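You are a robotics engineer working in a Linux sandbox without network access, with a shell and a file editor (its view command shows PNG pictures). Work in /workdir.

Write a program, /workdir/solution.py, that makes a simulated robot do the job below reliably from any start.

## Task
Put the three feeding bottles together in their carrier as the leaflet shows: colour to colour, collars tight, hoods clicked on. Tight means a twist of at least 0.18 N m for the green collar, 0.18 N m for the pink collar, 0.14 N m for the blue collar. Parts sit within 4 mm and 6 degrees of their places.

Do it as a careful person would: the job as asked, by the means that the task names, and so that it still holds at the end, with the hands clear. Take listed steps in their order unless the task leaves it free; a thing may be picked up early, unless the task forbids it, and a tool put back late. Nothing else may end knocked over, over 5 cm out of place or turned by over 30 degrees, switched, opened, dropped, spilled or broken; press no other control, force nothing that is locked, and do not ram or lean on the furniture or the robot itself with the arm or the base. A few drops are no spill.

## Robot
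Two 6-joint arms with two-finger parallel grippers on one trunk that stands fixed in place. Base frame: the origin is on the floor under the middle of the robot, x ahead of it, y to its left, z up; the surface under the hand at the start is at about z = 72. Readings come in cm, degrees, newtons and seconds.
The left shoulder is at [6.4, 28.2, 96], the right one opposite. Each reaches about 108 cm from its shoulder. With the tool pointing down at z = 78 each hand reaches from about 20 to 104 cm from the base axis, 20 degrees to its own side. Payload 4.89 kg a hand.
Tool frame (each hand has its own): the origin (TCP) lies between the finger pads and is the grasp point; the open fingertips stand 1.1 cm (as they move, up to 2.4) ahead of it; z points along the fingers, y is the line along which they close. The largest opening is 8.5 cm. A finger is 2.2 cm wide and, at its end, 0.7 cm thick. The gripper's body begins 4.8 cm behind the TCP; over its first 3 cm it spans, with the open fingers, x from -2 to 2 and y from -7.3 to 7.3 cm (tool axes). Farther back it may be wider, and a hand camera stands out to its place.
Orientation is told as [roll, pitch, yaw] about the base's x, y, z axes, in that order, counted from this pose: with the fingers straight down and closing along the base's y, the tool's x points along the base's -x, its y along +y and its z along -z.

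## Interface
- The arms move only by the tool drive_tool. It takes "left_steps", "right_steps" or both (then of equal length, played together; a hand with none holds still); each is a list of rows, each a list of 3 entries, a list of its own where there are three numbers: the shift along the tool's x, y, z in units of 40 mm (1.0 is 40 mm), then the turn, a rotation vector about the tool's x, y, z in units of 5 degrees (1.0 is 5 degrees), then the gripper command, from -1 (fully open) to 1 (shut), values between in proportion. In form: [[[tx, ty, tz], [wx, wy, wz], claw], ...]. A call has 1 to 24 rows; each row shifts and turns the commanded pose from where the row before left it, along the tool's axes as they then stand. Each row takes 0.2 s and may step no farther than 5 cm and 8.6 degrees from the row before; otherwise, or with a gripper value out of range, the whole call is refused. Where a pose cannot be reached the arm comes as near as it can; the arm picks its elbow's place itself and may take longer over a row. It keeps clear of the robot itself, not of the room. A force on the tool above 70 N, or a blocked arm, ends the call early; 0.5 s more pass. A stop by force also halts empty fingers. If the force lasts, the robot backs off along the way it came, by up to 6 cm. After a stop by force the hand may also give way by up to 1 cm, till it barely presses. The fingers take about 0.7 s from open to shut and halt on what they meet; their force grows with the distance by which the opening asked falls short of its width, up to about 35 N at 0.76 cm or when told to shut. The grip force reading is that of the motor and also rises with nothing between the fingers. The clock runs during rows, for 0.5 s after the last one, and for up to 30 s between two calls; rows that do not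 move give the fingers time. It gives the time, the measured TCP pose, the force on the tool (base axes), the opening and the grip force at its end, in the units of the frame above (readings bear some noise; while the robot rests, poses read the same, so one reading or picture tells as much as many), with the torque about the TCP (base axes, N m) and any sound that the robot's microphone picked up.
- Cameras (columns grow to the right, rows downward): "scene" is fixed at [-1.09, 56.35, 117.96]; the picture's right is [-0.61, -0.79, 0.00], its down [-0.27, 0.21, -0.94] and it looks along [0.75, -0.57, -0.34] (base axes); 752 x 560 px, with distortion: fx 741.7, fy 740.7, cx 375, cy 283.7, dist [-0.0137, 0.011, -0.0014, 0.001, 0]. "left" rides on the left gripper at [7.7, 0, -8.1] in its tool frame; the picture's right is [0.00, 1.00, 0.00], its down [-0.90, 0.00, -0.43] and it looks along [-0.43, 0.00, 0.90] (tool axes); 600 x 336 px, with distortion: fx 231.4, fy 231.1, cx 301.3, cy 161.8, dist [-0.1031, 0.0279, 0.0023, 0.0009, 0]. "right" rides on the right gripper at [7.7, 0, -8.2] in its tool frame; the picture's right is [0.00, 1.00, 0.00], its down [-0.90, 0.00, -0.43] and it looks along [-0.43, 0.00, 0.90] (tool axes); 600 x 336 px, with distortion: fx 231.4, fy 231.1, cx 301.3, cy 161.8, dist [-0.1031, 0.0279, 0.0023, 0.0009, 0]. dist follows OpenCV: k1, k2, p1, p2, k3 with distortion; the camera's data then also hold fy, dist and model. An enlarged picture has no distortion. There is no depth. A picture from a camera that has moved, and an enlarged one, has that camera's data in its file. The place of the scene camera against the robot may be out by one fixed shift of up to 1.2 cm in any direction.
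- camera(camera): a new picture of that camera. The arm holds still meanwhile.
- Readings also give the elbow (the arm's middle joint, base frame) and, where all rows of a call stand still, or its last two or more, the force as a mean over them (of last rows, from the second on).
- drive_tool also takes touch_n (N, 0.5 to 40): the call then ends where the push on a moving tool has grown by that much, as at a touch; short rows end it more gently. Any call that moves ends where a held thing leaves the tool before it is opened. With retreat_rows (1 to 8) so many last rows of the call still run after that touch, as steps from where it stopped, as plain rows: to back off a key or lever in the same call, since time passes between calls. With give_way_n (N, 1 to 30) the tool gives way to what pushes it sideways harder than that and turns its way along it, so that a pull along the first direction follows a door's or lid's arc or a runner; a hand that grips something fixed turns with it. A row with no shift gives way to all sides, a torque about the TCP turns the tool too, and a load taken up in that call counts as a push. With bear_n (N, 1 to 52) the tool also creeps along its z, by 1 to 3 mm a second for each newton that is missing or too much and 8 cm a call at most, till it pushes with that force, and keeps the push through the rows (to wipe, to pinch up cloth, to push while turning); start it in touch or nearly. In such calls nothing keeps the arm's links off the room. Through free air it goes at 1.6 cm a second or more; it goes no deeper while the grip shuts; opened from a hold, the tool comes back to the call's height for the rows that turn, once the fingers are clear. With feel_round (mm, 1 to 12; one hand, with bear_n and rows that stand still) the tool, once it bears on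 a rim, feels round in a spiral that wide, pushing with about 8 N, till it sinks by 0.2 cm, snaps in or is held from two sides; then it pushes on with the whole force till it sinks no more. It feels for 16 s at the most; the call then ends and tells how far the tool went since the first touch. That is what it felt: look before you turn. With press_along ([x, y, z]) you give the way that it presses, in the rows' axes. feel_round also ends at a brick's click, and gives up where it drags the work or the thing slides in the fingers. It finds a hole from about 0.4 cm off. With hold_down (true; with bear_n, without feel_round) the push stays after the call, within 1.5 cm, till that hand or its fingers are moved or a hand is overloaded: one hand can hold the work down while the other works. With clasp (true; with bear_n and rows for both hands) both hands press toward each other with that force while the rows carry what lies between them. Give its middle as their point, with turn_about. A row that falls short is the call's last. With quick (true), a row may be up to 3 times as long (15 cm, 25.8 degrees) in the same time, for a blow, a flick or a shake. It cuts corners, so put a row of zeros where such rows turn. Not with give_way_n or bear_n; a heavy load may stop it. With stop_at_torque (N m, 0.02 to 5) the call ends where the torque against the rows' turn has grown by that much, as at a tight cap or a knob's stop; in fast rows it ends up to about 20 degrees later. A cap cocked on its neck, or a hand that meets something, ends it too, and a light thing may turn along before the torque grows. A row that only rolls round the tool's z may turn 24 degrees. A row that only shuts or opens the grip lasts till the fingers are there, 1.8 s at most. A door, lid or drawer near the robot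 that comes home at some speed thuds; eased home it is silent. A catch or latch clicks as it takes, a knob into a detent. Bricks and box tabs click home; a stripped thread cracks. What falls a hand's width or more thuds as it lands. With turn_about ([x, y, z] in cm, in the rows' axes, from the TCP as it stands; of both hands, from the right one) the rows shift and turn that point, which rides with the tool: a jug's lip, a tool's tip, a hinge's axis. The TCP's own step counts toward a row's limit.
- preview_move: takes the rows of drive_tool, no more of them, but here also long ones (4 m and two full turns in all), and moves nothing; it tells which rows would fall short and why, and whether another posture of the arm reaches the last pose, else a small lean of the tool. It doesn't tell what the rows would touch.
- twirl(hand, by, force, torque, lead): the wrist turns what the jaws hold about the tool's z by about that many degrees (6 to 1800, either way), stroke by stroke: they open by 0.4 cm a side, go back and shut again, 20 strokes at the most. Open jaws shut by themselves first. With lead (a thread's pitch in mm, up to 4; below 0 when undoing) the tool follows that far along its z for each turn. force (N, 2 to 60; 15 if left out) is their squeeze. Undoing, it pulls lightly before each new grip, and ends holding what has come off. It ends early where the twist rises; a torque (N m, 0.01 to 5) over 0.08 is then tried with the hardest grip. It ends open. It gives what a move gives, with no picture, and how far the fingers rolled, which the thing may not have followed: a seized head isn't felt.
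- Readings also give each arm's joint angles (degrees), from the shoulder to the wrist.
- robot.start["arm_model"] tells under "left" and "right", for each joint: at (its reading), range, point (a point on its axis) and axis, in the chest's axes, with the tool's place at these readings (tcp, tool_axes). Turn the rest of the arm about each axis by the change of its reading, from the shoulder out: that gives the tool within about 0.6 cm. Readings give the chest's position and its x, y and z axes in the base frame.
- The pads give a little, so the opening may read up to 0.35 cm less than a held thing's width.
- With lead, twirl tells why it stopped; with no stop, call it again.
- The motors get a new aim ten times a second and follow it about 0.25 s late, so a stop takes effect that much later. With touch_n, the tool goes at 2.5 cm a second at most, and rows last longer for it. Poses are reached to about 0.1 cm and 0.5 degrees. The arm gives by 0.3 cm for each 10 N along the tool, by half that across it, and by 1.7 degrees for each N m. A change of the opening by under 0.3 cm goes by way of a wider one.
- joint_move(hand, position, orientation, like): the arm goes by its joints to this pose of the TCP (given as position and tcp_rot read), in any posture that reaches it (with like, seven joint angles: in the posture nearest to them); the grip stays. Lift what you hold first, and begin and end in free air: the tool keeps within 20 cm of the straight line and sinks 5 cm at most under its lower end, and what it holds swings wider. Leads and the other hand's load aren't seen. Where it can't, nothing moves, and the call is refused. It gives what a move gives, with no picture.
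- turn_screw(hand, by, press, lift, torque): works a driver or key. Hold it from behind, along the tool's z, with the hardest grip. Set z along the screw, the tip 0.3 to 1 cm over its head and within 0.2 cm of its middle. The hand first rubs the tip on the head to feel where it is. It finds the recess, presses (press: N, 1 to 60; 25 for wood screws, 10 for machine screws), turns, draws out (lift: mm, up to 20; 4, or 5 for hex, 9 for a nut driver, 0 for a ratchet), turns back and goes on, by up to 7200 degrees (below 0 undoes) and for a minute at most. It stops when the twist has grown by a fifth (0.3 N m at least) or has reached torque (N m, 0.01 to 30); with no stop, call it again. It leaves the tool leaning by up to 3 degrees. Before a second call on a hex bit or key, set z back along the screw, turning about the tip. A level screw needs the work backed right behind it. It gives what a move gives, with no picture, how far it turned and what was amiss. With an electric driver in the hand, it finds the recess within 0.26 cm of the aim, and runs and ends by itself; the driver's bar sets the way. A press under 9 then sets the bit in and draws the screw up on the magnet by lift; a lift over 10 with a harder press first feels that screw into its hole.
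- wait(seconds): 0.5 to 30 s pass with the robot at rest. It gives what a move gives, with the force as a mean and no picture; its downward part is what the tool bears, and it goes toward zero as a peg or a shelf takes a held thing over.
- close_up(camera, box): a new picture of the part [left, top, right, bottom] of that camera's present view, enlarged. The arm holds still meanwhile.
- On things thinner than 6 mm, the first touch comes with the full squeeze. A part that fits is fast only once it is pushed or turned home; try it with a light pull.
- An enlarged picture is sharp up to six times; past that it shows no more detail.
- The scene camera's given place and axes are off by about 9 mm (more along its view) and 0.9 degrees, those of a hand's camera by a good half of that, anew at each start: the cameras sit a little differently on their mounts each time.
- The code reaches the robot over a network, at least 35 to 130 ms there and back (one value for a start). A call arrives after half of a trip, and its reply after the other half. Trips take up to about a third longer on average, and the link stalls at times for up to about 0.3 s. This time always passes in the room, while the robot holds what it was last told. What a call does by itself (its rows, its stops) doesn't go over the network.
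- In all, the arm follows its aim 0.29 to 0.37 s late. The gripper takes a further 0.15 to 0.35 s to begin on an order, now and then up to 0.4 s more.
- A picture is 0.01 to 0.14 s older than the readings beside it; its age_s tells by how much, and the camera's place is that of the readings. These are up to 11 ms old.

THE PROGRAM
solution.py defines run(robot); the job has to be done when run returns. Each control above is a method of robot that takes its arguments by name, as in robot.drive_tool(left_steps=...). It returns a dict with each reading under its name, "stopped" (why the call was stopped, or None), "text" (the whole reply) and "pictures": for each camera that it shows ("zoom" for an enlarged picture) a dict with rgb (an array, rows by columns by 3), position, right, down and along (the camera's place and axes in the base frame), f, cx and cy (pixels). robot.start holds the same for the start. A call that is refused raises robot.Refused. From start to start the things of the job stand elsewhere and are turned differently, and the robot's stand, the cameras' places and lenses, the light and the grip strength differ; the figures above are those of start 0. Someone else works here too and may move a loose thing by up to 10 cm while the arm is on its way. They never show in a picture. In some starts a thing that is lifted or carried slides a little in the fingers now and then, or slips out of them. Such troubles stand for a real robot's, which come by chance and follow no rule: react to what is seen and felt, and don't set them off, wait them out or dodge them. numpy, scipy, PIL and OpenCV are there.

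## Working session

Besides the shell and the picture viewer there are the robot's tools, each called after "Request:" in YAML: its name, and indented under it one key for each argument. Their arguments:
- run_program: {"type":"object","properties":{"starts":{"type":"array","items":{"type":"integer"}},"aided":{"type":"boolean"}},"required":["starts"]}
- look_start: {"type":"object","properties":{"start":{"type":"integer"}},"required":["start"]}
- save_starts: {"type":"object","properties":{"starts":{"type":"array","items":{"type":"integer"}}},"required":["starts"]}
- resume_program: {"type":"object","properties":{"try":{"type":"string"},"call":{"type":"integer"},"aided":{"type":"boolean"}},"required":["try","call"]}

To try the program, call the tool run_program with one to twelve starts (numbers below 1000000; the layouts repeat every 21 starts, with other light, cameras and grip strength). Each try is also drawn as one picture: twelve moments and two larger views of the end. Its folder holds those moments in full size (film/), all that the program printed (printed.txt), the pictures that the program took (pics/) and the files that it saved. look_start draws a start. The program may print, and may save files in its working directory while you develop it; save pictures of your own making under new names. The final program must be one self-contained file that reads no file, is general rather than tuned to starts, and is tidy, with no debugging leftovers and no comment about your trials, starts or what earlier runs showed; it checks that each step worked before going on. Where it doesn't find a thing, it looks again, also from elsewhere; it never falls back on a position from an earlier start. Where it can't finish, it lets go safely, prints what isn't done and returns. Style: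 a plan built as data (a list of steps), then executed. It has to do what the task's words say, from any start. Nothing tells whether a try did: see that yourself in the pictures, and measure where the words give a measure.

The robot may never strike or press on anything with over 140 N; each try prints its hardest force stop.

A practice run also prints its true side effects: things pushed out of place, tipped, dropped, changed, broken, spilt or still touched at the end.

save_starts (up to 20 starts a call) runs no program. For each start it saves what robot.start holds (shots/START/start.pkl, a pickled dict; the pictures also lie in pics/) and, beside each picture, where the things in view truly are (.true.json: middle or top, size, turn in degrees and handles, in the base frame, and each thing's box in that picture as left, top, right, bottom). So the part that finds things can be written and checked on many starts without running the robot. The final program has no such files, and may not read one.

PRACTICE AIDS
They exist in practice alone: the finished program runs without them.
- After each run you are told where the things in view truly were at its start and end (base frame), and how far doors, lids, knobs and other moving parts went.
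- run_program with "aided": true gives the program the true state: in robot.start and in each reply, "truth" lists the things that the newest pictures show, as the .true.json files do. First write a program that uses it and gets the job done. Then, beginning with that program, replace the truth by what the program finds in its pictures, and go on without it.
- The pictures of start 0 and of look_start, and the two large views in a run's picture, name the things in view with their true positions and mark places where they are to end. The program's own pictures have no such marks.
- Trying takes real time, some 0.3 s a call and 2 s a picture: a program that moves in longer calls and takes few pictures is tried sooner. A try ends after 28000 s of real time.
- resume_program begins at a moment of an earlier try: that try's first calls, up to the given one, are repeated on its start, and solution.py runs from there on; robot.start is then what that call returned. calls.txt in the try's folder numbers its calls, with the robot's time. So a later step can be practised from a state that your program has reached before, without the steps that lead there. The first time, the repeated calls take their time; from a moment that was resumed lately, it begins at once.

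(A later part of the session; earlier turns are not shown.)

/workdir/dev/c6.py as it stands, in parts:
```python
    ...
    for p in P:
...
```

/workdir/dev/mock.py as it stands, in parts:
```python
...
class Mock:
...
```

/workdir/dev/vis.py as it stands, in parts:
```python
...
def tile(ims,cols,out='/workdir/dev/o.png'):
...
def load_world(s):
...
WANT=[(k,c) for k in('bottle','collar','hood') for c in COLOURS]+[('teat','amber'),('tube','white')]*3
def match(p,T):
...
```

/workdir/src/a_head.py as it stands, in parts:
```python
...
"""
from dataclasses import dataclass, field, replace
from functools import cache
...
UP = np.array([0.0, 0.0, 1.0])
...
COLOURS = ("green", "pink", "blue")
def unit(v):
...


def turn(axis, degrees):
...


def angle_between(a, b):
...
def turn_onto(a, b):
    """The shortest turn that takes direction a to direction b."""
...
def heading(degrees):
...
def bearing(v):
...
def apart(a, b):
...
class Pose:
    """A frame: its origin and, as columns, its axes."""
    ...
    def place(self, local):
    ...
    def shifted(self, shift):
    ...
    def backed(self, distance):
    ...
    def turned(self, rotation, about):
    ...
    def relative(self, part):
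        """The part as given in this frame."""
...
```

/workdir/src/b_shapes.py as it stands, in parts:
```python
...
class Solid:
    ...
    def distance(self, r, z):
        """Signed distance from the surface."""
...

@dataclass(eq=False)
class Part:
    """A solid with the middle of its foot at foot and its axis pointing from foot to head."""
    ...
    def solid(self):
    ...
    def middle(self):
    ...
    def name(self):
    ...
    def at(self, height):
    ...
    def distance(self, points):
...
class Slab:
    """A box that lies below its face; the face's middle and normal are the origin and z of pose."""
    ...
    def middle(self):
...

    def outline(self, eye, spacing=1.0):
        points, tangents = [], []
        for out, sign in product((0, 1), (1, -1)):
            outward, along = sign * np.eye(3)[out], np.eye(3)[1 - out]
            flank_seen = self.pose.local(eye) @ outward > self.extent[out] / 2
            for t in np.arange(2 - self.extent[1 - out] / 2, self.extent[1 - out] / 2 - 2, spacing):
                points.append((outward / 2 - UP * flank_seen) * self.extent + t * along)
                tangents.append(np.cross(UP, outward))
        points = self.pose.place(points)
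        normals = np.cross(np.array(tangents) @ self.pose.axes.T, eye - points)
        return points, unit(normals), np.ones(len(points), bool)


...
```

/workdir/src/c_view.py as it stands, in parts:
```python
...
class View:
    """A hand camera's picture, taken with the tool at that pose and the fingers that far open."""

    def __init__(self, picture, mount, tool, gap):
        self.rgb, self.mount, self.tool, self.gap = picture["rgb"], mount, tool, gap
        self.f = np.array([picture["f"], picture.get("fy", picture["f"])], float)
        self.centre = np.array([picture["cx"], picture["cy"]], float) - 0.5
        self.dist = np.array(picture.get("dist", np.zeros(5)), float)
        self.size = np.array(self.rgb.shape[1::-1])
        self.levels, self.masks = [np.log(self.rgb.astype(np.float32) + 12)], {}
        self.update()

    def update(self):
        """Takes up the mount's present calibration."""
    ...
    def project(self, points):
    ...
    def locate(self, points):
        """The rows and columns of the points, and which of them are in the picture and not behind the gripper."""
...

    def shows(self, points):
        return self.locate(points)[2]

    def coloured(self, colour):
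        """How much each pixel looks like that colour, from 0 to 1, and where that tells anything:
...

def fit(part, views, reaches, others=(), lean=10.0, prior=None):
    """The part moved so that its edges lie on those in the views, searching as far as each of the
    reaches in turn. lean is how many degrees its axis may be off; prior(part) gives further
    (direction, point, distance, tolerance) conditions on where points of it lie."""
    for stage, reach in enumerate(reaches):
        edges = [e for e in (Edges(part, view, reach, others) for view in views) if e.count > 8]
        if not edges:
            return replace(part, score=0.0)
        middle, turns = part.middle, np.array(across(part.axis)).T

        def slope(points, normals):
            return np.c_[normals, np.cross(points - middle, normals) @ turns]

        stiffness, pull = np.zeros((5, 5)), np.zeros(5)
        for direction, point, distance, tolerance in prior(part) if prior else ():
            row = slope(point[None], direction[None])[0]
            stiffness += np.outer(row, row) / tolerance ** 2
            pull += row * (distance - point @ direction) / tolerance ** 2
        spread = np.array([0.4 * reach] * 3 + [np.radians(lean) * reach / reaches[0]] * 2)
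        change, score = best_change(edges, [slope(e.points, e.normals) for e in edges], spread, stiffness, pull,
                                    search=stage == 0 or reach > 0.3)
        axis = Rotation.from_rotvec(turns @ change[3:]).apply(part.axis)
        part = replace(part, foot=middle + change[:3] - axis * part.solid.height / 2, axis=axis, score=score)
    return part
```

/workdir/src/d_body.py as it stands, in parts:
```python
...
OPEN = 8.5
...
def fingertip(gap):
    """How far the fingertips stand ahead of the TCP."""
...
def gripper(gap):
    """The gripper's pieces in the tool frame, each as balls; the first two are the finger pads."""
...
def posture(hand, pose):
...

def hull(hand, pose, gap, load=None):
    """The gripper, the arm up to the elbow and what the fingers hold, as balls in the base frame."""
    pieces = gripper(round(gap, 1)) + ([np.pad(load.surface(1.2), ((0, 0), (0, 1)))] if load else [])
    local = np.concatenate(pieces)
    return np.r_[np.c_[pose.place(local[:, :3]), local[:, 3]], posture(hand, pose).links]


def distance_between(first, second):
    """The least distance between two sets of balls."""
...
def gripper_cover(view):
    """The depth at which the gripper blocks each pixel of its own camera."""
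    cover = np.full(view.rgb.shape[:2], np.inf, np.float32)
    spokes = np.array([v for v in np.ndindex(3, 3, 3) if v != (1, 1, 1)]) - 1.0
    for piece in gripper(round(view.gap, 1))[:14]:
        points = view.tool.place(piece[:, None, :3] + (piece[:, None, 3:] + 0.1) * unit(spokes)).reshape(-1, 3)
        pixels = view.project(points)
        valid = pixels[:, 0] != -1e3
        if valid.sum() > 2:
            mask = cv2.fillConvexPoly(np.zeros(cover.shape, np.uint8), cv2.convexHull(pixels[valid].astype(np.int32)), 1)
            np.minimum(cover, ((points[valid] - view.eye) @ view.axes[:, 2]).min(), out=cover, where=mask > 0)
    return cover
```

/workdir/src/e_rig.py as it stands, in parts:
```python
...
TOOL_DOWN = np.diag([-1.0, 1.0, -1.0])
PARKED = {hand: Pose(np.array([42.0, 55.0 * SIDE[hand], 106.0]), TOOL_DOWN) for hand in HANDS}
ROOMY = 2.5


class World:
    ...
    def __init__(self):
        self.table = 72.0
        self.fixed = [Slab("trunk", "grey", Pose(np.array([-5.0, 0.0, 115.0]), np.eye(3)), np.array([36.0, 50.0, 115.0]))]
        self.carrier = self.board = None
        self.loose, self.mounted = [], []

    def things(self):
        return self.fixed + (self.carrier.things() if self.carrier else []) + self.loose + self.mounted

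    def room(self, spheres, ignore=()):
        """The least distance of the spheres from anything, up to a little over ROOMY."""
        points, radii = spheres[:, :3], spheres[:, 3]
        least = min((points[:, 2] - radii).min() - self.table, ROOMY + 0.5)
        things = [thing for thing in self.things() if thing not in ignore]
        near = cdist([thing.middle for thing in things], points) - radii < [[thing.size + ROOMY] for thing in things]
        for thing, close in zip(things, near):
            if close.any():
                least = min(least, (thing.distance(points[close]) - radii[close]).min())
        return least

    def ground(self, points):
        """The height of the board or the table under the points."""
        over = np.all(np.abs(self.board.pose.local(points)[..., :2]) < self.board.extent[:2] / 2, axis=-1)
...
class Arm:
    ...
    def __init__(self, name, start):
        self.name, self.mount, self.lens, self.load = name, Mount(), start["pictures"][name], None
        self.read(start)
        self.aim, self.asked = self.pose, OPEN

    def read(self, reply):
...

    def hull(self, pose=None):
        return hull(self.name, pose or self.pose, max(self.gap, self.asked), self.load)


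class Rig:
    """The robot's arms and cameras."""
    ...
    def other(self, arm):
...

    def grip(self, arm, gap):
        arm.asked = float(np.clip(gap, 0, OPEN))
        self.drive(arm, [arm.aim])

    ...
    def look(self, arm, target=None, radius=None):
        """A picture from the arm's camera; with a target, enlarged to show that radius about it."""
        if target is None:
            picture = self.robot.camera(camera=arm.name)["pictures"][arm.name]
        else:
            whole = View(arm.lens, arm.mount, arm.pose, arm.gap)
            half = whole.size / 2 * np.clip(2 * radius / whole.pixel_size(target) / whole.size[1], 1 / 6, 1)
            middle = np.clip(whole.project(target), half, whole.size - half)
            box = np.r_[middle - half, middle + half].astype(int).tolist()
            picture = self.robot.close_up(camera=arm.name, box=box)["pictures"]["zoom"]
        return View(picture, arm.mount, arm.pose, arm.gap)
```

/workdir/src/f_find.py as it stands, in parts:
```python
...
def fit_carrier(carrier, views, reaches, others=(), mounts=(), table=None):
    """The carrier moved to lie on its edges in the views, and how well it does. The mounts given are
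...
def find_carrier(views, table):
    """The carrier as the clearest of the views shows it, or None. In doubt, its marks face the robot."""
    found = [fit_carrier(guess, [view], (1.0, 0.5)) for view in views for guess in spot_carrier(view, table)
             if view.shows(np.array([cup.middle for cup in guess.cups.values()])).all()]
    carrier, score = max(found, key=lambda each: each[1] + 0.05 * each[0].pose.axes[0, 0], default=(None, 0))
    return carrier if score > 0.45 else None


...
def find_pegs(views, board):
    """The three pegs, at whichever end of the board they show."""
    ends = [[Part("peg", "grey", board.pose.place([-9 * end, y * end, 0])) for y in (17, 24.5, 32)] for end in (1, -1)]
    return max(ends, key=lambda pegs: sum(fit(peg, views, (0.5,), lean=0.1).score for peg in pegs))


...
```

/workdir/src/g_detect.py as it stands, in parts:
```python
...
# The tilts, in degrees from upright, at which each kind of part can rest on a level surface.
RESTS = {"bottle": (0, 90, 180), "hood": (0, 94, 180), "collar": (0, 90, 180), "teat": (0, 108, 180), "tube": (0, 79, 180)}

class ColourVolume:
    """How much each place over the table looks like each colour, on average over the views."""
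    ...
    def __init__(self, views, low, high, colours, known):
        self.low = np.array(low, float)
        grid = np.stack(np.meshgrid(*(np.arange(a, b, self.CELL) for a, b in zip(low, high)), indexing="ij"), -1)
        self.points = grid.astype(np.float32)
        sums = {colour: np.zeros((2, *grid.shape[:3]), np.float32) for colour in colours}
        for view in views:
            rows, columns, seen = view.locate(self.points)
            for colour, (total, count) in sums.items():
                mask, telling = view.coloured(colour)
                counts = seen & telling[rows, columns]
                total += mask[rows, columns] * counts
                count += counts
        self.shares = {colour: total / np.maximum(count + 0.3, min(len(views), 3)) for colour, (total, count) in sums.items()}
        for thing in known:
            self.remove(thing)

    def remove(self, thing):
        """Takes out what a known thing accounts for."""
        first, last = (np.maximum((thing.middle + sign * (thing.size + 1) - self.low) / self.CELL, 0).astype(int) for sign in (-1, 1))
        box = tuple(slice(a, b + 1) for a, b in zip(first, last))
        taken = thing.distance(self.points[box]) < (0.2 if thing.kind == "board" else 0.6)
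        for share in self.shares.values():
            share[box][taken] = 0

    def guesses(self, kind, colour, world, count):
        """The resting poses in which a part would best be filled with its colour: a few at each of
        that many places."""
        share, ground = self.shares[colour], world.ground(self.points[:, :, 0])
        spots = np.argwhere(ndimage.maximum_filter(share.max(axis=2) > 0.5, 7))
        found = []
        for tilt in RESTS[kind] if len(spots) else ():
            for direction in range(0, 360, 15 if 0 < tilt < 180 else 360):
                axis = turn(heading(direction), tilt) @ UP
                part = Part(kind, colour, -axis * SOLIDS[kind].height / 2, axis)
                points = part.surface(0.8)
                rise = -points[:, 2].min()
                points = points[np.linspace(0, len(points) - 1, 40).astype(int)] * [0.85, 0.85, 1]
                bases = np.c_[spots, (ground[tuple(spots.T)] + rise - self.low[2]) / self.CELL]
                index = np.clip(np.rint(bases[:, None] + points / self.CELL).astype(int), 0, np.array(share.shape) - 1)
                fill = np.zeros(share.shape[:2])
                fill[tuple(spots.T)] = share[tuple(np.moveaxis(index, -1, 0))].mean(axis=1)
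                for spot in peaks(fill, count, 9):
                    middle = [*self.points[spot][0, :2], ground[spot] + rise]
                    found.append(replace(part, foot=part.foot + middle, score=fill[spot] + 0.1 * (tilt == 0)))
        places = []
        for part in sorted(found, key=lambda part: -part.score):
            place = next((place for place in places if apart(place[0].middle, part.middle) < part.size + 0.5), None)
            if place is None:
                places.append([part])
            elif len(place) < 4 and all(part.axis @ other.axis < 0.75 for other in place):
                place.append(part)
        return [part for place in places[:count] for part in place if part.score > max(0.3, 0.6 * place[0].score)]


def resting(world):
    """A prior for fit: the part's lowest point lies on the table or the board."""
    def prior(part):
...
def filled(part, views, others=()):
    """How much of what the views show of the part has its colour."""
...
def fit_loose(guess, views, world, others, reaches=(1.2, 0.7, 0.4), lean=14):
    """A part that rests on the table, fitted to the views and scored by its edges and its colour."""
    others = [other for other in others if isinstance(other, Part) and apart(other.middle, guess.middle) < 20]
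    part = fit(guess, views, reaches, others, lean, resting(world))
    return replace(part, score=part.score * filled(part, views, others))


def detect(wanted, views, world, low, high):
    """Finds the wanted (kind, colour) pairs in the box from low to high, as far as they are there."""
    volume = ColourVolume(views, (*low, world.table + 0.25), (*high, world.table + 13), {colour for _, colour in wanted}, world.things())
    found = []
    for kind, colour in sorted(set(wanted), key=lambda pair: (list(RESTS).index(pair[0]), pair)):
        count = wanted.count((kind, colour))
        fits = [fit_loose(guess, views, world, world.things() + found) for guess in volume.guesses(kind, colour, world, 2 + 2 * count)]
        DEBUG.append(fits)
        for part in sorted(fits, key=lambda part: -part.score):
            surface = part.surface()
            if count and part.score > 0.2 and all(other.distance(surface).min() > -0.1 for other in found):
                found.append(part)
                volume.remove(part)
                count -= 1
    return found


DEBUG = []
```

```bash
cd /workdir
python - <<'E'
def sub(f,a,b):
    s=open(f).read(); assert a in s,(f,a); open(f,'w').write(s.replace(a,b))
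c='src/c_view.py'
sub(c,'''    """A hand camera's picture, taken with the tool at that pose and the fingers that far open."""

    def __init__(self, picture, mount, tool, gap):
        self.rgb, self.mount, self.tool, self.gap = picture["rgb"], mount, tool, gap
''','''    """A hand camera's picture, taken with the tool at that pose, the fingers that far open and that
    load (in the tool frame) in the way."""

    def __init__(self, picture, mount, tool, gap, load=None):
        self.rgb, self.mount, self.tool, self.gap, self.load = picture["rgb"], mount, tool, gap, load
''')
sub(c,'''def fit(part, views, reaches, others=(), lean=10.0, prior=None):
    """The part moved so that its edges lie on those in the views, searching as far as each of the
    reaches in turn. lean is how many degrees its axis may be off; prior(part) gives further
    (direction, point, distance, tolerance) conditions on where points of it lie."""
''','''def fit(part, views, reaches, others=(), lean=10.0, prior=None):
    """The part moved so that its edges lie on those in the views, searching as far as each of the
    reaches in turn. lean is how many degrees its axis may be off (with 0 it is kept); prior(part)
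    gives further (direction, point, distance, tolerance) conditions on where points of it lie."""
    others = [other for other in others if isinstance(other, Part) and other is not part and apart(other.middle, part.middle) < 20]
''')
sub(c,'''        stiffness, pull = np.zeros((5, 5)), np.zeros(5)
''','''        stiffness, pull = np.diag([0, 0, 0, 1e10, 1e10]) * (lean == 0), np.zeros(5)
''')
sub(c,'[np.radians(lean) * reach / reaches[0]] * 2)','[np.radians(lean + 0.1) * reach / reaches[0]] * 2)')
sub('src/f_find.py','lean=0.1','lean=0')
sub('src/f_find.py','''    found = [fit_carrier(guess, [view], (1.0, 0.5)) for''','''    found = [fit_carrier(guess, [view], (1.0, 0.6)) for''')
d='src/d_body.py'
sub(d,'''def hull(hand, pose, gap, load=None):
    """The gripper, the arm up to the elbow and what the fingers hold, as balls in the base frame."""
    pieces = gripper(round(gap, 1)) + ([np.pad(load.surface(1.2), ((0, 0), (0, 1)))] if load else [])
    local = np.concatenate(pieces)
''','''def skin(load):
    """What the fingers hold, as a list of no or one piece."""
    return [np.pad(load.surface(1.0), ((0, 0), (0, 1)))] if load else []


def hull(hand, pose, gap, load=None):
    """The gripper, the arm up to the elbow and what the fingers hold, as balls in the base frame."""
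    local = np.concatenate(gripper(round(gap, 1)) + skin(load))
''')
sub(d,'for piece in gripper(round(view.gap, 1))[:14]:','for piece in gripper(round(view.gap, 1))[:14] + skin(view.load):')
sub(d,'"""The depth at which the gripper blocks','"""The depth at which the gripper or its load blocks')
e='src/e_rig.py'
sub(e,'''        self.loose, self.mounted = [], []
''','''        self.loose, self.mounted = [], {}
''')
sub(e,'''self.loose + self.mounted

    def room(self, spheres, ignore=()):
        """The least distance of the spheres from anything, up to a little over ROOMY."""
        points, radii = spheres[:, :3], spheres[:, 3]
        least = min((points[:, 2] - radii).min() - self.table, ROOMY + 0.5)
        things = [thing for thing in self.things() if thing not in ignore]
        near = cdist([thing.middle for thing in things], points) - radii < [[thing.size + ROOMY] for thing in things]
        for thing, close in zip(things, near):
            if close.any():
                least = min(least, (thing.distance(points[close]) - radii[close]).min())
        return least
''','''self.loose + list(self.mounted.values())

    def distances(self, spheres, ignore=()):
        """The distances of the spheres from the table and from each thing that is near them."""
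        points, radii = spheres[:, :3], spheres[:, 3]
        things = [thing for thing in self.things() if thing not in ignore]
        near = cdist([thing.middle for thing in things], points) - radii < [[thing.size + ROOMY] for thing in things]
        return np.array([(points[:, 2] - radii).min() - self.table] + [
            (thing.distance(points[close]) - radii[close]).min() for thing, close in zip(things, near) if close.any()])

    def room(self, spheres):
        return min(self.distances(spheres).min(), ROOMY + 0.5)
''')
sub(e,'''        self.aim, self.asked = self.pose, OPEN
''','''        self.aim, self.asked, self.grip = self.pose, OPEN, None
''')
sub(e,'''    def hull(self, pose=None):''','''    def holds(self):
        """Whether something keeps the fingers from the opening asked."""
        return self.gap > self.asked + 0.4

    def hull(self, pose=None):''')
sub(e,'''        return View(picture, arm.mount, arm.pose, arm.gap)
''','''        return View(picture, arm.mount, arm.pose, arm.gap, arm.load)
''')
sub(e,'''    def grip(self, arm, gap):''','''    def set_gap(self, arm, gap):''')
g='src/g_detect.py'
sub(g,'''    others = [other for other in others if isinstance(other, Part) and apart(other.middle, guess.middle) < 20]
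    part = fit(guess, views, reaches, others, lean, resting(world))
    return replace(part, score=part.score * filled(part, views, others))
''','''    others = [other for other in others if isinstance(other, Part) and other is not guess and apart(other.middle, guess.middle) < 20]
    part = fit(guess, views, reaches, others, lean, resting(world))
    if part.tilt < 14 and np.ptp(world.ground(part.surface())) == 0:
        part = fit(replace(part, foot=part.middle - UP * part.solid.height / 2, axis=UP), views, reaches[-2:], others, 0, resting(world))
    return replace(part, score=part.score * filled(part, views, others))
''')
sub(g,'"bottle": (0, 90, 180)','"bottle": (0, 90)')
sub(g,'''    for kind, colour in sorted(set(wanted), key=lambda pair: (list(RESTS).index(pair[0]), pair)):
        count = wanted.count((kind, colour))
        fits = [fit_loose(guess, views, world, world.things() + found) for guess in volume.guesses(kind, colour, world, 2 + 2 * count)]
        DEBUG.append(fits)
        for part in sorted(fits, key=lambda part: -part.score):
            surface = part.surface()
            if count and part.score > 0.2 and all(other.distance(surface).min() > -0.1 for other in found):
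                found.append(part)
                volume.remove(part)
                count -= 1
    return found


DEBUG = []
''','''    for kinds in (("bottle",), ("hood", "collar"), ("teat", "tube")):
        fits = [fit_loose(guess, views, world, world.things() + found) for (kind, colour), count in missing.items() if kind in kinds
                for guess in volume.guesses(kind, colour, world, 1 + 2 * count)]
        for part in sorted(fits, key=lambda part: -part.score * (1 - 0.1 * (part.tilt > 135))):
            surface = part.surface()
            if missing[part.kind, part.colour] and part.score > 0.2 and all(other.distance(surface).min() > -0.2 for other in found):
                missing[part.kind, part.colour] -= 1
                found.append(part)
                volume.remove(part)
    return found


''')
sub(g,'''    found = []
    for kinds''','''    found, missing = [], Counter(wanted)
    for kinds''')
sub('src/a_head.py','from dataclasses','from collections import Counter\nfrom dataclasses')
E
cat > src/h_plan.py <<'E'
# ---------------------------------------------------------------- planning how to hold things

AMPLE, HOVER = 1.5, 6.0


@dataclass(frozen=True)
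class Grip:
    """A way to hold a part: its width there and the band of its height that the pads take. Held so,
    it may have to be let go as much as drop over its seat."""
    width: float
    low: float
    high: float
    cost: float = 0.0
    drop: float = 0.0

    @property
    def wide(self):
        return self.width + 1.4

    @property
    def tight(self):
        return max(self.width - 1.3, 0.0)

    def pose(self, part, side, lean):
        """The tool pose that closes along side and leans by that many degrees from the part's axis."""
        side = unit(side - part.axis * (part.axis @ side))
        pointing = turn(side, lean) @ -part.axis
        axes = np.array([np.cross(side, pointing), side, pointing]).T
        up = part.axis @ axes
        inward = np.array([np.copysign(1, up[0]), 0, -1])
        inset = inward * np.minimum(1.1, (self.high - self.low) / 4 / (np.abs(up) + 1e-6))
        lowest_corner = np.array([-1.1 * inward[0], 0, fingertip(self.width)])
        return Pose(part.at(self.low + inset @ up) - axes @ (lowest_corner + inset), axes)

    def agrees(self, gap):
        return -0.55 < gap - self.width < 0.3


GRIPS = {"bottle": [Grip(5.2, 5.5, 8.5), Grip(5.2, 4.0, 8.5, cost=0.1)],
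         "tube": [Grip(1.5, 7.95, 8.7), Grip(3.6, 6.9, 8.4, cost=0.3, drop=0.8)],
         "teat": [Grip(2.5, 0.45, 1.3), Grip(1.15, 2.6, 4.0, cost=0.6)],
         "collar": [Grip(5.04, 0.25, 1.2)],
         "hood": [Grip(5.06, 0.35, 2.4)]}


@dataclass
class Grasp:
    """A grip on a part where it is now."""
    arm: Arm
    part: Part
    grip: Grip
    side: np.ndarray
    lean: float

    @property
    def pose(self):
        return self.grip.pose(self.part, self.side, self.lean)

    @property
    def depth(self):
        """How far the tool has to back for the fingertips to clear the part."""
        return depth(self.pose.relative(self.part))

    def cost(self, world):
        pose, lifted = self.pose, self.pose.shifted(3 * UP)
        return crowding(world, self.arm, [(pose, self.grip.width), (lifted, self.grip.width, pose.relative(self.part))] + [
            (pose.backed(back), self.grip.wide) for back in np.linspace(0, self.depth + HOVER, 5)], [self.part])


def depth(load):
    return fingertip(2 * load.solid.radius) - load.surface()[:, 2].min() + 1.0


def crowding(world, arm, stands, ignore=()):
    """A cost for how near the arm comes to things and to its joints' ends in these (pose, gap[, load])
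    stands. It is infinite where it would touch."""
    spare = min(posture(arm.name, stand[0]).spare for stand in stands)
    if spare < 4:
        return np.inf
    distances = world.distances(np.concatenate([hull(arm.name, *stand) for stand in stands]), ignore)
    if distances.min() < 0.08:
        return np.inf
    return 2 * np.sum(np.maximum(1 - distances / AMPLE, 0) ** 3) + max(1 - spare / 25, 0) ** 2


def cheapest(options, further_cost):
    """The least total cost among the (cost, option) pairs, and its option or None."""
    least, best = np.inf, None
    for cost, option in sorted(options, key=lambda each: each[0]):
        if cost >= least:
            break
        cost += further_cost(option)
        if cost < least:
            least, best = cost, option
    return least, best


@cache
def nominal_load(kind, grip, lean):
    """The part in the tool frame, or None if the gripper would press on it with more than the pads."""
    part = Part(kind, "grey", np.zeros(3))
    load = grip.pose(part, heading(0), lean).relative(part)
    pads, body = (np.concatenate(pieces) for pieces in np.split(np.array(gripper(round(grip.width, 1)), object), [4]))
    free = [(load.distance(spheres[:, :3]) - spheres[:, 3]).min() for spheres in (pads, body)]
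    return load if free[0] > -0.15 and free[1] > 0.15 else None


def seating(tool, load, seat):
    """The pose next to tool that puts the load on the seat."""
    axes = turn_onto(tool.axes @ load.axis, seat.axis) @ tool.axes
    return Pose(seat.foot - axes @ load.foot, axes)


def plan_seating(world, arm, grip, load, seat):
    """The cost and the tool pose of the best way to put the load on the seat."""
    def cost(pose):
        pose = pose.shifted(grip.drop * UP)
        return crowding(world, arm, [(pose.shifted(rise * UP), grip.width) for rise in (0, 4, 9, 14)]
                        + [(pose.backed(back), grip.wide) for back in (0, 3, 6, 10)])

    first = seating(Pose(seat.foot, TOOL_DOWN), load, seat)
    poses = [first.turned(turn(UP, degrees), seat.foot) for degrees in range(0, 360, 15)]
    return cheapest([(abs(posture(arm.name, pose).roll) / 900, pose) for pose in poses], cost)


def plan_grasp(rig, parts, seat):
    """The best grasp on one of the parts with which it can be put on the seat, or None."""
    @cache
    def seating_cost(arm, grip, lean):
        return plan_seating(rig.world, arm, grip, nominal_load(seat.kind, grip, lean), seat)[0]

    def cost(grasp):
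        placing = seating_cost(grasp.arm, grasp.grip, grasp.lean)
        return placing + grasp.cost(rig.world) if placing < np.inf else placing

    options = []
    for part, grip, lean, spin in product(parts, GRIPS[seat.kind], range(-80, 81, 10), range(0, 360, 15)):
        side = turn(part.axis, spin) @ unit(np.cross(part.axis, UP) if part.tilt > 5 else heading(90))
        steepness = angle_between(turn(side, lean) @ part.axis, UP)
        if steepness < 65 and nominal_load(seat.kind, grip, lean):
            for arm in rig.arms:
                far = apart(part.middle, PARKED[arm.name].at) / 100
                options.append((grip.cost + abs(lean) / 40 + (steepness / 45) ** 2 + far, Grasp(arm, part, grip, side, lean)))
    return cheapest(options, cost)[1]


HOLD, TWIST = Grip(5.2, 4.6, 8.5), Grip(5.04, 0.0, 1.2)


def plan_tightening(rig, bottle, collar):
    """A grasp that holds the bottle from the side, and the grasps on the collar at the two ends of the
    longest stroke beside it; or None."""
    world, yaws = rig.world, np.arange(0, 360, 10)

    @cache
    def twisting(arm):
        """The arm's hull at each yaw at which it is free of the things."""
        poses = [TWIST.pose(collar, heading(yaw), 0) for yaw in yaws]
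        stands = [[(pose, TWIST.width), (pose, TWIST.wide), (pose.backed(4), TWIST.wide)] for pose in poses]
        return [hull(arm.name, *stand[1]) if crowding(world, arm, stand, [collar, bottle]) < 3 else None for stand in stands]

    def stroke(hold):
        """The first yaw, and the angle, of the longest clockwise stroke."""
        holder = hull(hold.arm.name, hold.pose, HOLD.width)
        free = [each is not None and distance_between(each, holder) > 0.5 for each in twisting(rig.other(hold.arm))]
        lengths = [np.argmin([free[i - k] for k in range(8)] + [False]) - 1 for i in range(len(yaws))]
        rolls = [abs(posture(rig.other(hold.arm).name, TWIST.pose(collar, heading(yaw), 0)).roll) for yaw in yaws]
        first = np.argmax(np.array(lengths) - np.array(rolls) / 400)
        return yaws[first], 10 * lengths[first]

    def cost(hold):
        stands = [(hold.pose.backed(back), HOLD.wide - 0.3) for back in np.linspace(0, hold.depth + 2, 4)]
        crowded = crowding(world, hold.arm, stands, [bottle])
        angle = stroke(hold)[1] if crowded < np.inf else 0
        return crowded + (70 - angle) / 20 if angle >= 20 else np.inf

    options = [(abs(abs(lean) - 65) / 50, Grasp(arm, bottle, HOLD, heading(yaw), lean))
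               for arm, yaw, lean in product(rig.arms, range(0, 360, 15), (-50, -58, -66, -74, -82, 66, 74, 82, 90))]
    hold = cheapest(options, cost)[1]
    if hold is None:
        return None
    yaw, angle = stroke(hold)
    return hold, Grasp(rig.other(hold.arm), collar, TWIST, heading(yaw), 0), angle


E
cat > dev/p1.py <<'E'
exec(open('/workdir/dev/vis.py').read())
sys.path.insert(0,'/workdir/dev'); from mock import Mock
import os
H={'bottle':0,'tube':3.7,'teat':11.45,'collar':10.7,'hood':11.3}
def world_of(s):
    f=f'/tmp/w{s}.pkl'
    V,W,w,T=load_world(s); c=w.carrier.pose.at
    if not os.path.exists(f):
        P=detect(WANT,[v for v in W if v.tag[0]=='S'],w,c[:2]+[-30,-58],c[:2]+[26,58])
        for p in P:
            t=match(p,T); e=p.middle-t['centre']
            if np.abs(e).max()>0.2 or abs(p.tilt-t['tilt'])>4 or p.score<0.3: print('  DET',p.name,e.round(2),round(p.tilt),t['tilt'],'sc %.2f'%(p.score))
        pickle.dump([(p.kind,p.colour,p.foot,p.axis) for p in P],open(f,'wb'))
    w.loose=[Part(*a) for a in pickle.load(open(f,'rb'))]
    return w
for s in map(int,sys.argv[1:]):
    w=world_of(s); rig=Rig(Mock(s),w); t0=time.time(); out=[]
    for k in H:
        for c in COLOURS:
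            col={'tube':'white','teat':'amber'}.get(k,c)
            seat=Part(k,col,w.carrier.cups[c].foot+UP*H[k])
            g=plan_grasp(rig,[p for p in w.loose if p.name==seat.name],seat)
            if g is None: out.append(f'{k} NONE'); continue
            pc=plan_seating(w,g.arm,g.grip,nominal_load(k,g.grip,g.lean),seat)[0]
            if g.lean or g.cost(w)>2 or pc>2 or g.grip.cost: out.append(f'{k} {g.arm.name[0]} t{g.part.tilt:.0f} w{g.grip.width} l{g.lean} c{g.cost(w):.1f}/{pc:.1f}')
            w.loose.remove(g.part); w.mounted[k,c]=seat
            if k=='collar':
                r=plan_tightening(rig,w.mounted['bottle',c],seat)
                out.append('T none' if r is None else f'T {r[0].arm.name[0]} dir{bearing(r[0].pose.axes[:,2]):.0f} l{r[0].lean} a{r[2]}')
    print(s,len(w.loose),'%.0fs'%(time.time()-t0),' | '.join(out))
E
export OMP_NUM_THREADS=1 OPENBLAS_NUM_THREADS=1; (python dev/p1.py 0 1 2 3 5 > /tmp/a.txt 2>&1 &  python dev/p1.py 6 7 9 13 16 > /tmp/b.txt 2>&1; wait); cat /tmp/a.txt /tmp/b.txt
```

```text
  DET white tube [-0.01  0.06  0.21] 80 79 sc 0.62
  DET white tube [-0.61 -0.01  0.17] 11 0 sc 0.36
0 0 38s tube l t80 w1.5 l-60 c0.3/0.6 | teat l t0 w1.15 l0 c0.0/0.0 | teat r t0 w1.15 l0 c0.0/0.0 | teat r t1 w1.15 l0 c0.0/0.0 | T l dir-120 l66 a70 | collar r t17 w5.04 l-10 c1.0/0.9 | T r dir-0 l-66 a70 | T r dir30 l-66 a70 | hood r t0 w5.06 l-10 c0.9/2.0 | hood r t0 w5.06 l-10 c1.0/2.0 | hood r t0 w5.06 l-10 c0.9/2.0
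  DET blue collar [-0.04  0.01  0.07] 5 0 sc 0.75
1 0 39s tube l t78 w1.5 l-50 c0.1/0.6 | tube l t79 w1.5 l-60 c0.1/0.6 | teat l t0 w1.15 l0 c0.0/0.0 | teat r t0 w1.15 l0 c0.0/0.0 | teat l t18 w1.15 l-10 c0.0/0.0 | collar r t0 w5.04 l-10 c2.2/0.9 | T l dir-120 l66 a70 | T r dir-0 l-66 a70 | T r dir120 l66 a70 | hood r t0 w5.06 l-10 c0.9/2.0 | hood r t12 w5.06 l-10 c0.2/2.0 | hood r t0 w5.06 l-10 c1.0/2.0
2 0 42s bottle l t90 w5.2 l60 c0.1/0.1 | tube l t79 w1.5 l-60 c0.1/0.6 | tube l t80 w3.6 l80 c1.9/1.4 | teat r t0 w1.15 l0 c0.0/0.0 | teat r t0 w1.15 l0 c0.0/0.0 | teat l t1 w1.15 l0 c0.0/0.0 | T l dir-120 l66 a70 | collar r t14 w5.04 l20 c0.2/1.0 | T r dir-0 l-66 a70 | collar l t14 w5.04 l10 c0.4/0.9 | T r dir120 l66 a70 | hood r t0 w5.06 l-10 c1.1/2.0 | hood r t12 w5.06 l20 c0.2/1.9 | hood r t1 w5.06 l10 c1.0/2.1
  DET white tube [21.25 -5.45 -1.86] 75 0 sc 0.23
3 0 54s tube r t75 w1.5 l50 c0.9/0.6 | teat r t0 w1.15 l0 c0.2/0.0 | teat r t30 w1.15 l-10 c0.1/0.0 | teat l t20 w1.15 l-20 c0.0/0.0 | T l dir-150 l66 a70 | collar r t19 w5.04 l30 c1.2/0.9 | T r dir-0 l-66 a70 | T l dir-0 l66 a70 | hood r t11 w5.06 l10 c0.3/2.0 | hood r t0 w5.06 l-10 c0.9/2.0 | hood r t0 w5.06 l-10 c1.0/2.1
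  DET white tube [ 18.06 -10.28   0.73] 80 87 sc 0.24
5 0 55s bottle l t90 w5.2 l-70 c0.1/0.1 | tube r t88 w1.5 l-60 c0.5/0.6 | tube r t80 w1.5 l60 c1.3/0.6 | teat r t0 w1.15 l0 c0.0/0.0 | teat l t0 w1.15 l0 c0.0/0.0 | teat l t20 w1.15 l0 c0.0/0.1 | T r dir-15 l66 a70 | collar r t17 w5.04 l10 c0.9/0.9 | T l dir-0 l-58 a70 | T r dir120 l66 a70 | hood r t14 w5.06 l20 c0.3/1.8 | hood r t0 w5.06 l-10 c0.8/2.0 | hood r t16 w5.06 l-20 c0.7/1.8
  DET white tube [0.03 0.31 0.26] 8 0 sc 0.37
  DET white tube [20.71 -0.39 -2.09] 77 0 sc 0.23
6 0 50s bottle l t91 w5.2 l-70 c0.2/0.4 | tube r t77 w1.5 l60 c2.4/0.6 | teat l t0 w1.15 l0 c0.0/0.0 | teat r t0 w1.15 l0 c0.1/0.0 | teat r t19 w1.15 l10 c0.1/0.0 | T l dir-120 l66 a70 | T r dir-0 l66 a70 | collar r t3 w5.04 l10 c0.6/0.9 | T r dir120 l66 a70 | hood r t0 w5.06 l10 c0.9/2.0 | hood r t0 w5.06 l-10 c0.8/2.0 | hood r t0 w5.06 l-10 c1.0/2.0
7 0 42s bottle l t91 w5.2 l-60 c0.1/0.1 | tube l t80 w1.5 l-60 c0.0/0.6 | tube l t80 w1.5 l-60 c0.1/0.6 | tube l t80 w1.5 l-60 c0.1/0.6 | teat r t0 w1.15 l0 c0.1/0.0 | teat l t0 w1.15 l0 c0.0/0.0 | teat r t0 w1.15 l0 c0.0/0.0 | T l dir-135 l66 a70 | collar r t13 w5.04 l10 c0.4/0.9 | T r dir-0 l-66 a70 | T r dir120 l66 a70 | hood r t0 w5.06 l10 c0.8/2.0 | hood r t0 w5.06 l-10 c0.8/2.0 | hood r t0 w5.06 l-10 c0.9/2.0
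  DET pink bottle [ 0.21 -0.07 -0.01] 91 90 sc 0.65
9 0 44s bottle l t91 w5.2 l70 c0.6/0.6 | tube l t72 w1.5 l-60 c0.4/0.6 | teat l t0 w1.15 l0 c0.0/0.0 | teat r t0 w1.15 l0 c0.0/0.0 | teat r t0 w1.15 l0 c0.4/0.0 | T l dir-135 l66 a70 | T l dir-0 l-58 a70 | T r dir105 l66 a70 | hood r t12 w5.06 l20 c0.2/1.8 | hood r t0 w5.06 l-10 c0.9/2.0 | hood r t0 w5.06 l10 c0.8/2.1
  DET white tube [ 0.02 -0.01  0.2 ] 86 87 sc 0.58
13 0 47s tube l t80 w1.5 l-60 c0.1/0.6 | tube l t86 w1.5 l-60 c0.1/0.6 | teat r t0 w1.15 l0 c0.0/0.0 | teat r t21 w1.15 l10 c0.0/0.0 | teat l t25 w1.15 l-20 c0.0/0.0 | T l dir-120 l66 a70 | T r dir-0 l-66 a70 | collar r t13 w5.04 l-20 c0.2/0.9 | T r dir120 l66 a70 | hood r t0 w5.06 l10 c0.8/2.0 | hood l t17 w5.06 l20 c0.5/1.8 | hood r t14 w5.06 l-20 c0.6/1.8
  DET white tube [18.65  1.64  1.97] 26 79 sc 0.28
16 1 54s tube l t79 w1.5 l-60 c0.0/0.6 | tube NONE | teat l t0 w1.15 l0 c0.0/0.0 | teat l t0 w1.15 l0 c0.0/0.0 | teat l t19 w1.15 l0 c0.0/0.0 | T l dir-120 l66 a70 | collar r t3 w5.04 l10 c0.7/0.9 | T r dir-0 l66 a70 | T r dir120 l66 a70 | hood r t0 w5.06 l10 c0.8/2.0 | hood r t0 w5.06 l-10 c0.8/2.0 | hood r t0 w5.06 l-10 c0.9/1.9
```

```bash
cd /workdir && cat > dev/c10.py <<'E'
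exec(open('/workdir/dev/vis.py').read())
ims=[]
for s in map(int,sys.argv[1:]):
    V,W,w,T=load_world(s); W=[v for v in W if v.tag[0]=='S']; c=w.carrier.pose.at
    known=[Part(*a) for a in pickle.load(open(f'/tmp/w{s}.pkl','rb')) if a[0] not in('tube',)]
    vol=ColourVolume(W,(*(c[:2]+[-30,-58]),72.25),(*(c[:2]+[26,58]),85),['white'],w.things()+known)
    m=vol.shares['white'].max(2); im=cv2.cvtColor(cv2.resize((m*255).astype(np.uint8),None,fx=3,fy=3,interpolation=0),8)
    px=lambda p:tuple(((p[[1,0]]-vol.low[[1,0]])*6).astype(int))
    for g in vol.guesses('tube','white',w,8): cv2.line(im,px(g.foot),px(g.at(8.7)),(0,0,255),1); cv2.putText(im,'%.2f'%g.score,px(g.middle),0,.35,(0,255,255))
    for t in T:
        if 'tube' in t['name']: cv2.circle(im,px(np.array(t['centre'])),9,(0,255,0))
    ims.append(im)
tile(ims,2)
E
export OMP_NUM_THREADS=1; python dev/c10.py 3 5 6 16
```

```text
(no output)
```

View /workdir/dev/o.png

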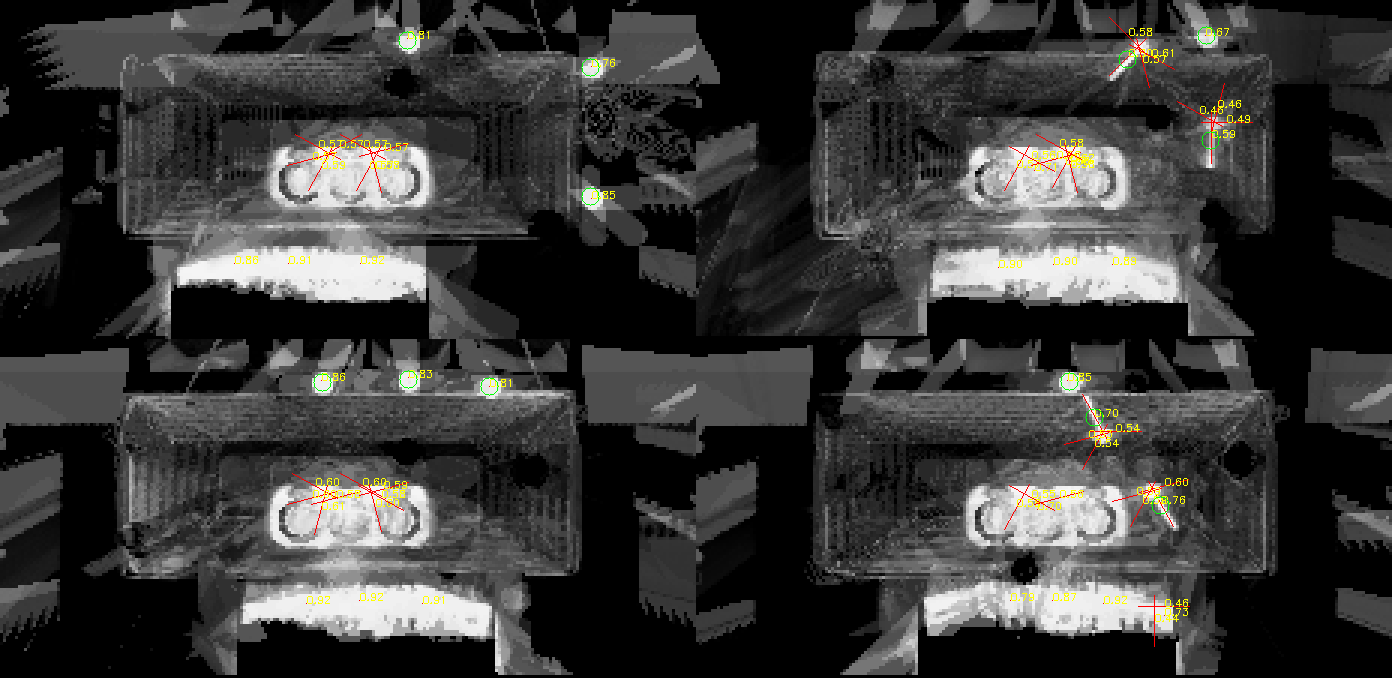

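```bash
cd /workdir && cat > dev/ed.py <<'E'
def sub(f,a,b):
    f='/workdir/src/'+[x for x in __import__('os').listdir('/workdir/src') if x.startswith(f)][0]
    s=open(f).read(); assert s.count(a)==1,(f,s.count(a),a); open(f,'w').write(s.replace(a,b))
E
python - <<'E'
exec(open('/workdir/dev/ed.py').read())
sub('b','''    def outline(self, eye, spacing=1.0):''','''    def surface(self):
        """Points along the rims of the face and the back."""
        shares = np.array(list(product(np.linspace(-0.5, 0.5, 9), np.linspace(-0.5, 0.5, 9), (0, -1))))
        return self.pose.place(shares[np.abs(shares[:, :2]).max(axis=1) == 0.5] * self.extent)

    def outline(self, eye, spacing=1.0):''')
sub('c','''    def shows(self, points):''','''    def area(self, points):
        """The pixels within the outline of the points."""
        pixels, mask = self.project(points), np.zeros(self.rgb.shape[:2], np.uint8)
        pixels = pixels[pixels[:, 0] != -1e3]
        if len(pixels) > 2:
            cv2.fillConvexPoly(mask, cv2.convexHull(pixels.astype(np.int32)), 1)
        return mask > 0

    def shows(self, points):''')
sub('d','''        pixels = view.project(points)
        valid = pixels[:, 0] != -1e3
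        if valid.sum() > 2:
            mask = cv2.fillConvexPoly(np.zeros(cover.shape, np.uint8), cv2.convexHull(pixels[valid].astype(np.int32)), 1)
            np.minimum(cover, ((points[valid] - view.eye) @ view.axes[:, 2]).min(), out=cover, where=mask > 0)
''','''        np.minimum(cover, ((points - view.eye) @ view.axes[:, 2]).min(), out=cover, where=view.area(points))
''')
sub('g','''            rows, columns, seen = view.locate(self.points)
            for colour, (total, count) in sums.items():
                mask, telling = view.coloured(colour)
''','''            rows, columns, seen = view.locate(self.points)
            for colour, (total, count) in sums.items():
                mask, telling = view.coloured(colour)
                for thing in known:
                    if colour == "white" and thing.kind in ("leaflet", "plate", "cup"):
                        telling = telling & ~view.area(thing.surface())
''')
sub('g','''(0.2 if thing.kind == "board" else 0.6)''','''(0.2 if thing.kind in GROUND else 0.6)''')
sub('g','''    if part.tilt < 14 and np.ptp(world.ground(part.surface())) == 0:''','''    points = part.surface()
    if part.tilt < 14 and np.ptp(world.ground(points[points[:, 2] < part.foot[2] + 1.5])) == 0:''')
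sub('e','''ROOMY = 2.5
''','''ROOMY = 2.5
GROUND = ("table", "board")
''')
sub('e','''        self.table = 72.0
        self.fixed = [Slab("trunk", "grey", Pose(np.array([-5.0, 0.0, 115.0]), np.eye(3)), np.array([36.0, 50.0, 115.0]))]
        self.carrier = self.board = None
        self.loose, self.mounted = [], {}

    def things(self):
        return self.fixed + (self.carrier.things() if self.carrier else []) + self.loose + list(self.mounted.values())

    def distances(self, spheres, ignore=()):
        """The distances of the spheres from the table and from each thing that is near them."""
        points, radii = spheres[:, :3], spheres[:, 3]
        things = [thing for thing in self.things() if thing not in ignore]
        near = cdist([thing.middle for thing in things], points) - radii < [[thing.size + ROOMY] for thing in things]
        return np.array([(points[:, 2] - radii).min() - self.table] + [
            (thing.distance(points[close]) - radii[close]).min() for thing, close in zip(things, near) if close.any()])

    def room(self, spheres):
        return min(self.distances(spheres).min(), ROOMY + 0.5)
''','''        self.table = 72.0
        self.carrier = self.board = None
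        self.fixed, self.loose, self.mounted = [], [], {}

    def things(self):
        always = [block("trunk", (-23, -25, 0), (13, 25, 115)), block("table", (0, -120, 60), (150, 120, self.table))]
        return always + self.fixed + (self.carrier.things() if self.carrier else []) + self.loose + list(self.mounted.values())

    def stack(self, colour):
        """The cup of that colour and what is in it."""
        return [self.carrier.cups[colour]] + [part for (_, place), part in self.mounted.items() if place == colour]

    def distances(self, spheres):
        """The distance of the spheres from each thing that is near them."""
        points, radii, things = spheres[:, :3], spheres[:, 3], self.things()
        near = cdist([thing.middle for thing in things], points) - radii < [[thing.size + ROOMY] for thing in things]
        return {thing: (thing.distance(points[close]) - radii[close]).min() for thing, close in zip(things, near) if close.any()}

    def room(self, spheres):
        return min(ROOMY + 0.5, *self.distances(spheres).values())
''')
sub('b','''@dataclass(eq=False)
class Carrier:''','''def block(kind, low, high):
    """A box along the base's axes."""
    low, high = np.array(low, float), np.array(high, float)
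    return Slab(kind, "grey", Pose(np.r_[(low + high)[:2] / 2, high[2]], np.eye(3)), high - low)


@dataclass(eq=False)
class Carrier:''')
sub('h','''def crowding(world, arm, stands, ignore=()):
    """A cost for how near the arm comes to things and to its joints' ends in these (pose, gap[, load])
    stands. It is infinite where it would touch."""''','''def crowding(world, arm, stands, work):
    """A cost for how near the arm comes to things and to its joints' ends in these (pose, gap[, load])
    stands; infinite where it would touch. It may touch the part that it works on, and come close to
    what is above or below that."""''')
sub('h','''    distances = world.distances(np.concatenate([hull(arm.name, *stand) for stand in stands]), ignore)
    if distances.min() < 0.08:
        return np.inf
    return 2 * np.sum(np.maximum(1 - distances / AMPLE, 0) ** 3) + max(1 - spare / 25, 0) ** 2
''','''    cost = max(1 - spare / 25, 0) ** 2
    for thing, distance in world.distances(np.concatenate([hull(arm.name, *stand) for stand in stands])).items():
        if thing is not work:
            margin = 0.35 if thing.kind in GROUND or apart(thing.middle[:2], work.middle[:2]) < 1 else AMPLE
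            cost += 2 * max(1 - distance / margin, 0) ** 3 if distance > 0.08 else np.inf
    return cost
''')
sub('h','5)], [self.part])','5)], self.part)')
sub('h','for back in (0, 3, 6, 10)])','for back in (0, 3, 6, 10)], seat)')
sub('h','[collar, bottle]) < 3','collar) < 2')
sub('h','stands, [bottle])','stands, bottle)')
E
rm /tmp/w*.pkl; export OMP_NUM_THREADS=1 OPENBLAS_NUM_THREADS=1; (python dev/p1.py 0 1 2 3 5 > /tmp/a.txt 2>&1 &  python dev/p1.py 6 7 9 13 16 > /tmp/b.txt 2>&1; wait); cat /tmp/a.txt /tmp/b.txt
```

```text
  DET white tube [-0.01  0.06  0.21] 80 79 sc 0.62
  DET white tube [0.02 0.04 0.12] 0 0 sc 0.28
0 0 11s tube l t80 w1.5 l-50 c0.0/0.0 | T l dir-120 l66 a70 | T r dir-0 l-66 a70 | T r dir30 l-66 a70 | hood r t0 w5.06 l-10 c0.0/0.9 | hood r t0 w5.06 l-10 c0.0/0.9 | hood r t0 w5.06 l-10 c0.0/0.9
  DET blue collar [-0.04  0.01  0.07] 5 0 sc 0.75
1 0 10s tube l t78 w1.5 l-50 c0.0/0.0 | tube l t79 w1.5 l-50 c0.0/0.0 | collar r t0 w5.04 l-10 c0.1/0.0 | T l dir-120 l66 a70 | T r dir-0 l-66 a70 | T r dir120 l66 a70 | hood r t0 w5.06 l-10 c0.0/0.9 | hood r t12 w5.06 l-20 c0.0/0.5 | hood r t0 w5.06 l-10 c0.0/0.9
2 0 14s bottle l t90 w5.2 l60 c0.0/0.1 | tube l t79 w1.5 l-50 c0.0/0.0 | tube l t80 w3.6 l80 c1.6/0.4 | T l dir-120 l66 a70 | T r dir-0 l-66 a70 | T r dir120 l66 a70 | hood r t0 w5.06 l-10 c0.0/0.8 | hood r t12 w5.06 l20 c0.0/0.5 | hood r t1 w5.06 l-10 c0.0/0.9
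3 0 11s teat r t30 w2.5 l-10 c0.0/0.0 | teat l t20 w2.5 l-20 c0.0/0.0 | T l dir-150 l66 a70 | collar l t19 w5.04 l10 c0.0/0.0 | T r dir-0 l-66 a70 | T l dir-0 l-66 a70 | hood r t11 w5.06 l20 c0.0/0.5 | hood r t0 w5.06 l-10 c0.0/0.9 | hood r t0 w5.06 l-10 c0.0/0.9
5 0 13s bottle l t90 w5.2 l-60 c0.0/0.1 | tube r t88 w1.5 l-60 c0.0/0.0 | tube l t80 w1.5 l70 c0.3/0.2 | T r dir-15 l66 a70 | T l dir-0 l-58 a70 | T r dir120 l66 a70 | hood r t14 w5.06 l20 c0.0/0.5 | hood r t0 w5.06 l-10 c0.0/0.9 | hood r t16 w5.06 l-20 c0.0/0.5
  DET white tube [ 0.01 -0.16  0.2 ] 0 0 sc 0.35
  DET white tube [-0.13 -0.06  0.16] 0 0 sc 0.28
6 0 14s bottle l t91 w5.2 l-70 c0.0/0.4 | teat r t19 w2.5 l10 c0.1/0.0 | T l dir-120 l66 a70 | T r dir-0 l66 a70 | T r dir120 l66 a70 | hood r t0 w5.06 l10 c0.0/0.8 | hood r t0 w5.06 l-10 c0.0/0.9 | hood r t0 w5.06 l-10 c0.0/0.9
7 0 11s bottle l t91 w5.2 l-60 c0.0/0.1 | tube l t80 w1.5 l-50 c0.0/0.0 | tube l t80 w1.5 l-50 c0.0/0.0 | tube l t80 w1.5 l-60 c0.0/0.0 | T l dir-135 l66 a70 | collar r t13 w5.04 l10 c0.1/0.0 | T r dir-0 l-66 a70 | T r dir120 l66 a70 | hood r t0 w5.06 l10 c0.0/0.9 | hood r t0 w5.06 l-10 c0.0/0.9 | hood r t0 w5.06 l-10 c0.0/0.9
  DET pink bottle [ 0.21 -0.07 -0.01] 91 90 sc 0.65
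9 0 13s bottle l t91 w5.2 l-70 c0.1/0.4 | tube r t72 w1.5 l40 c0.1/0.0 | teat r t0 w2.5 l10 c0.1/0.0 | T l dir-135 l66 a70 | T l dir-0 l-58 a70 | T r dir105 l66 a70 | hood r t12 w5.06 l20 c0.1/0.5 | hood r t0 w5.06 l-10 c0.0/0.9 | hood r t0 w5.06 l-10 c0.0/0.9
13 0 12s tube l t79 w1.5 l-60 c0.0/0.0 | tube l t86 w1.5 l-60 c0.0/0.0 | teat r t21 w2.5 l10 c0.0/0.0 | teat l t25 w2.5 l-20 c0.0/0.0 | T l dir-120 l-66 a70 | T r dir-0 l-66 a70 | collar r t13 w5.04 l-10 c0.0/0.0 | T r dir120 l66 a70 | hood r t0 w5.06 l10 c0.0/0.8 | hood l t17 w5.06 l20 c0.0/0.5 | hood r t14 w5.06 l-20 c0.0/0.5
  DET white tube [-0.06 -0.04  0.23] 80 79 sc 0.51
16 0 12s tube l t79 w1.5 l-50 c0.0/0.0 | tube l t80 w3.6 l-60 c0.1/0.0 | T l dir-120 l66 a70 | T r dir-0 l66 a70 | T r dir120 l66 a70 | hood r t0 w5.06 l10 c0.0/0.8 | hood r t0 w5.06 l-10 c0.0/0.9 | hood r t0 w5.06 l-10 c0.0/0.9
```

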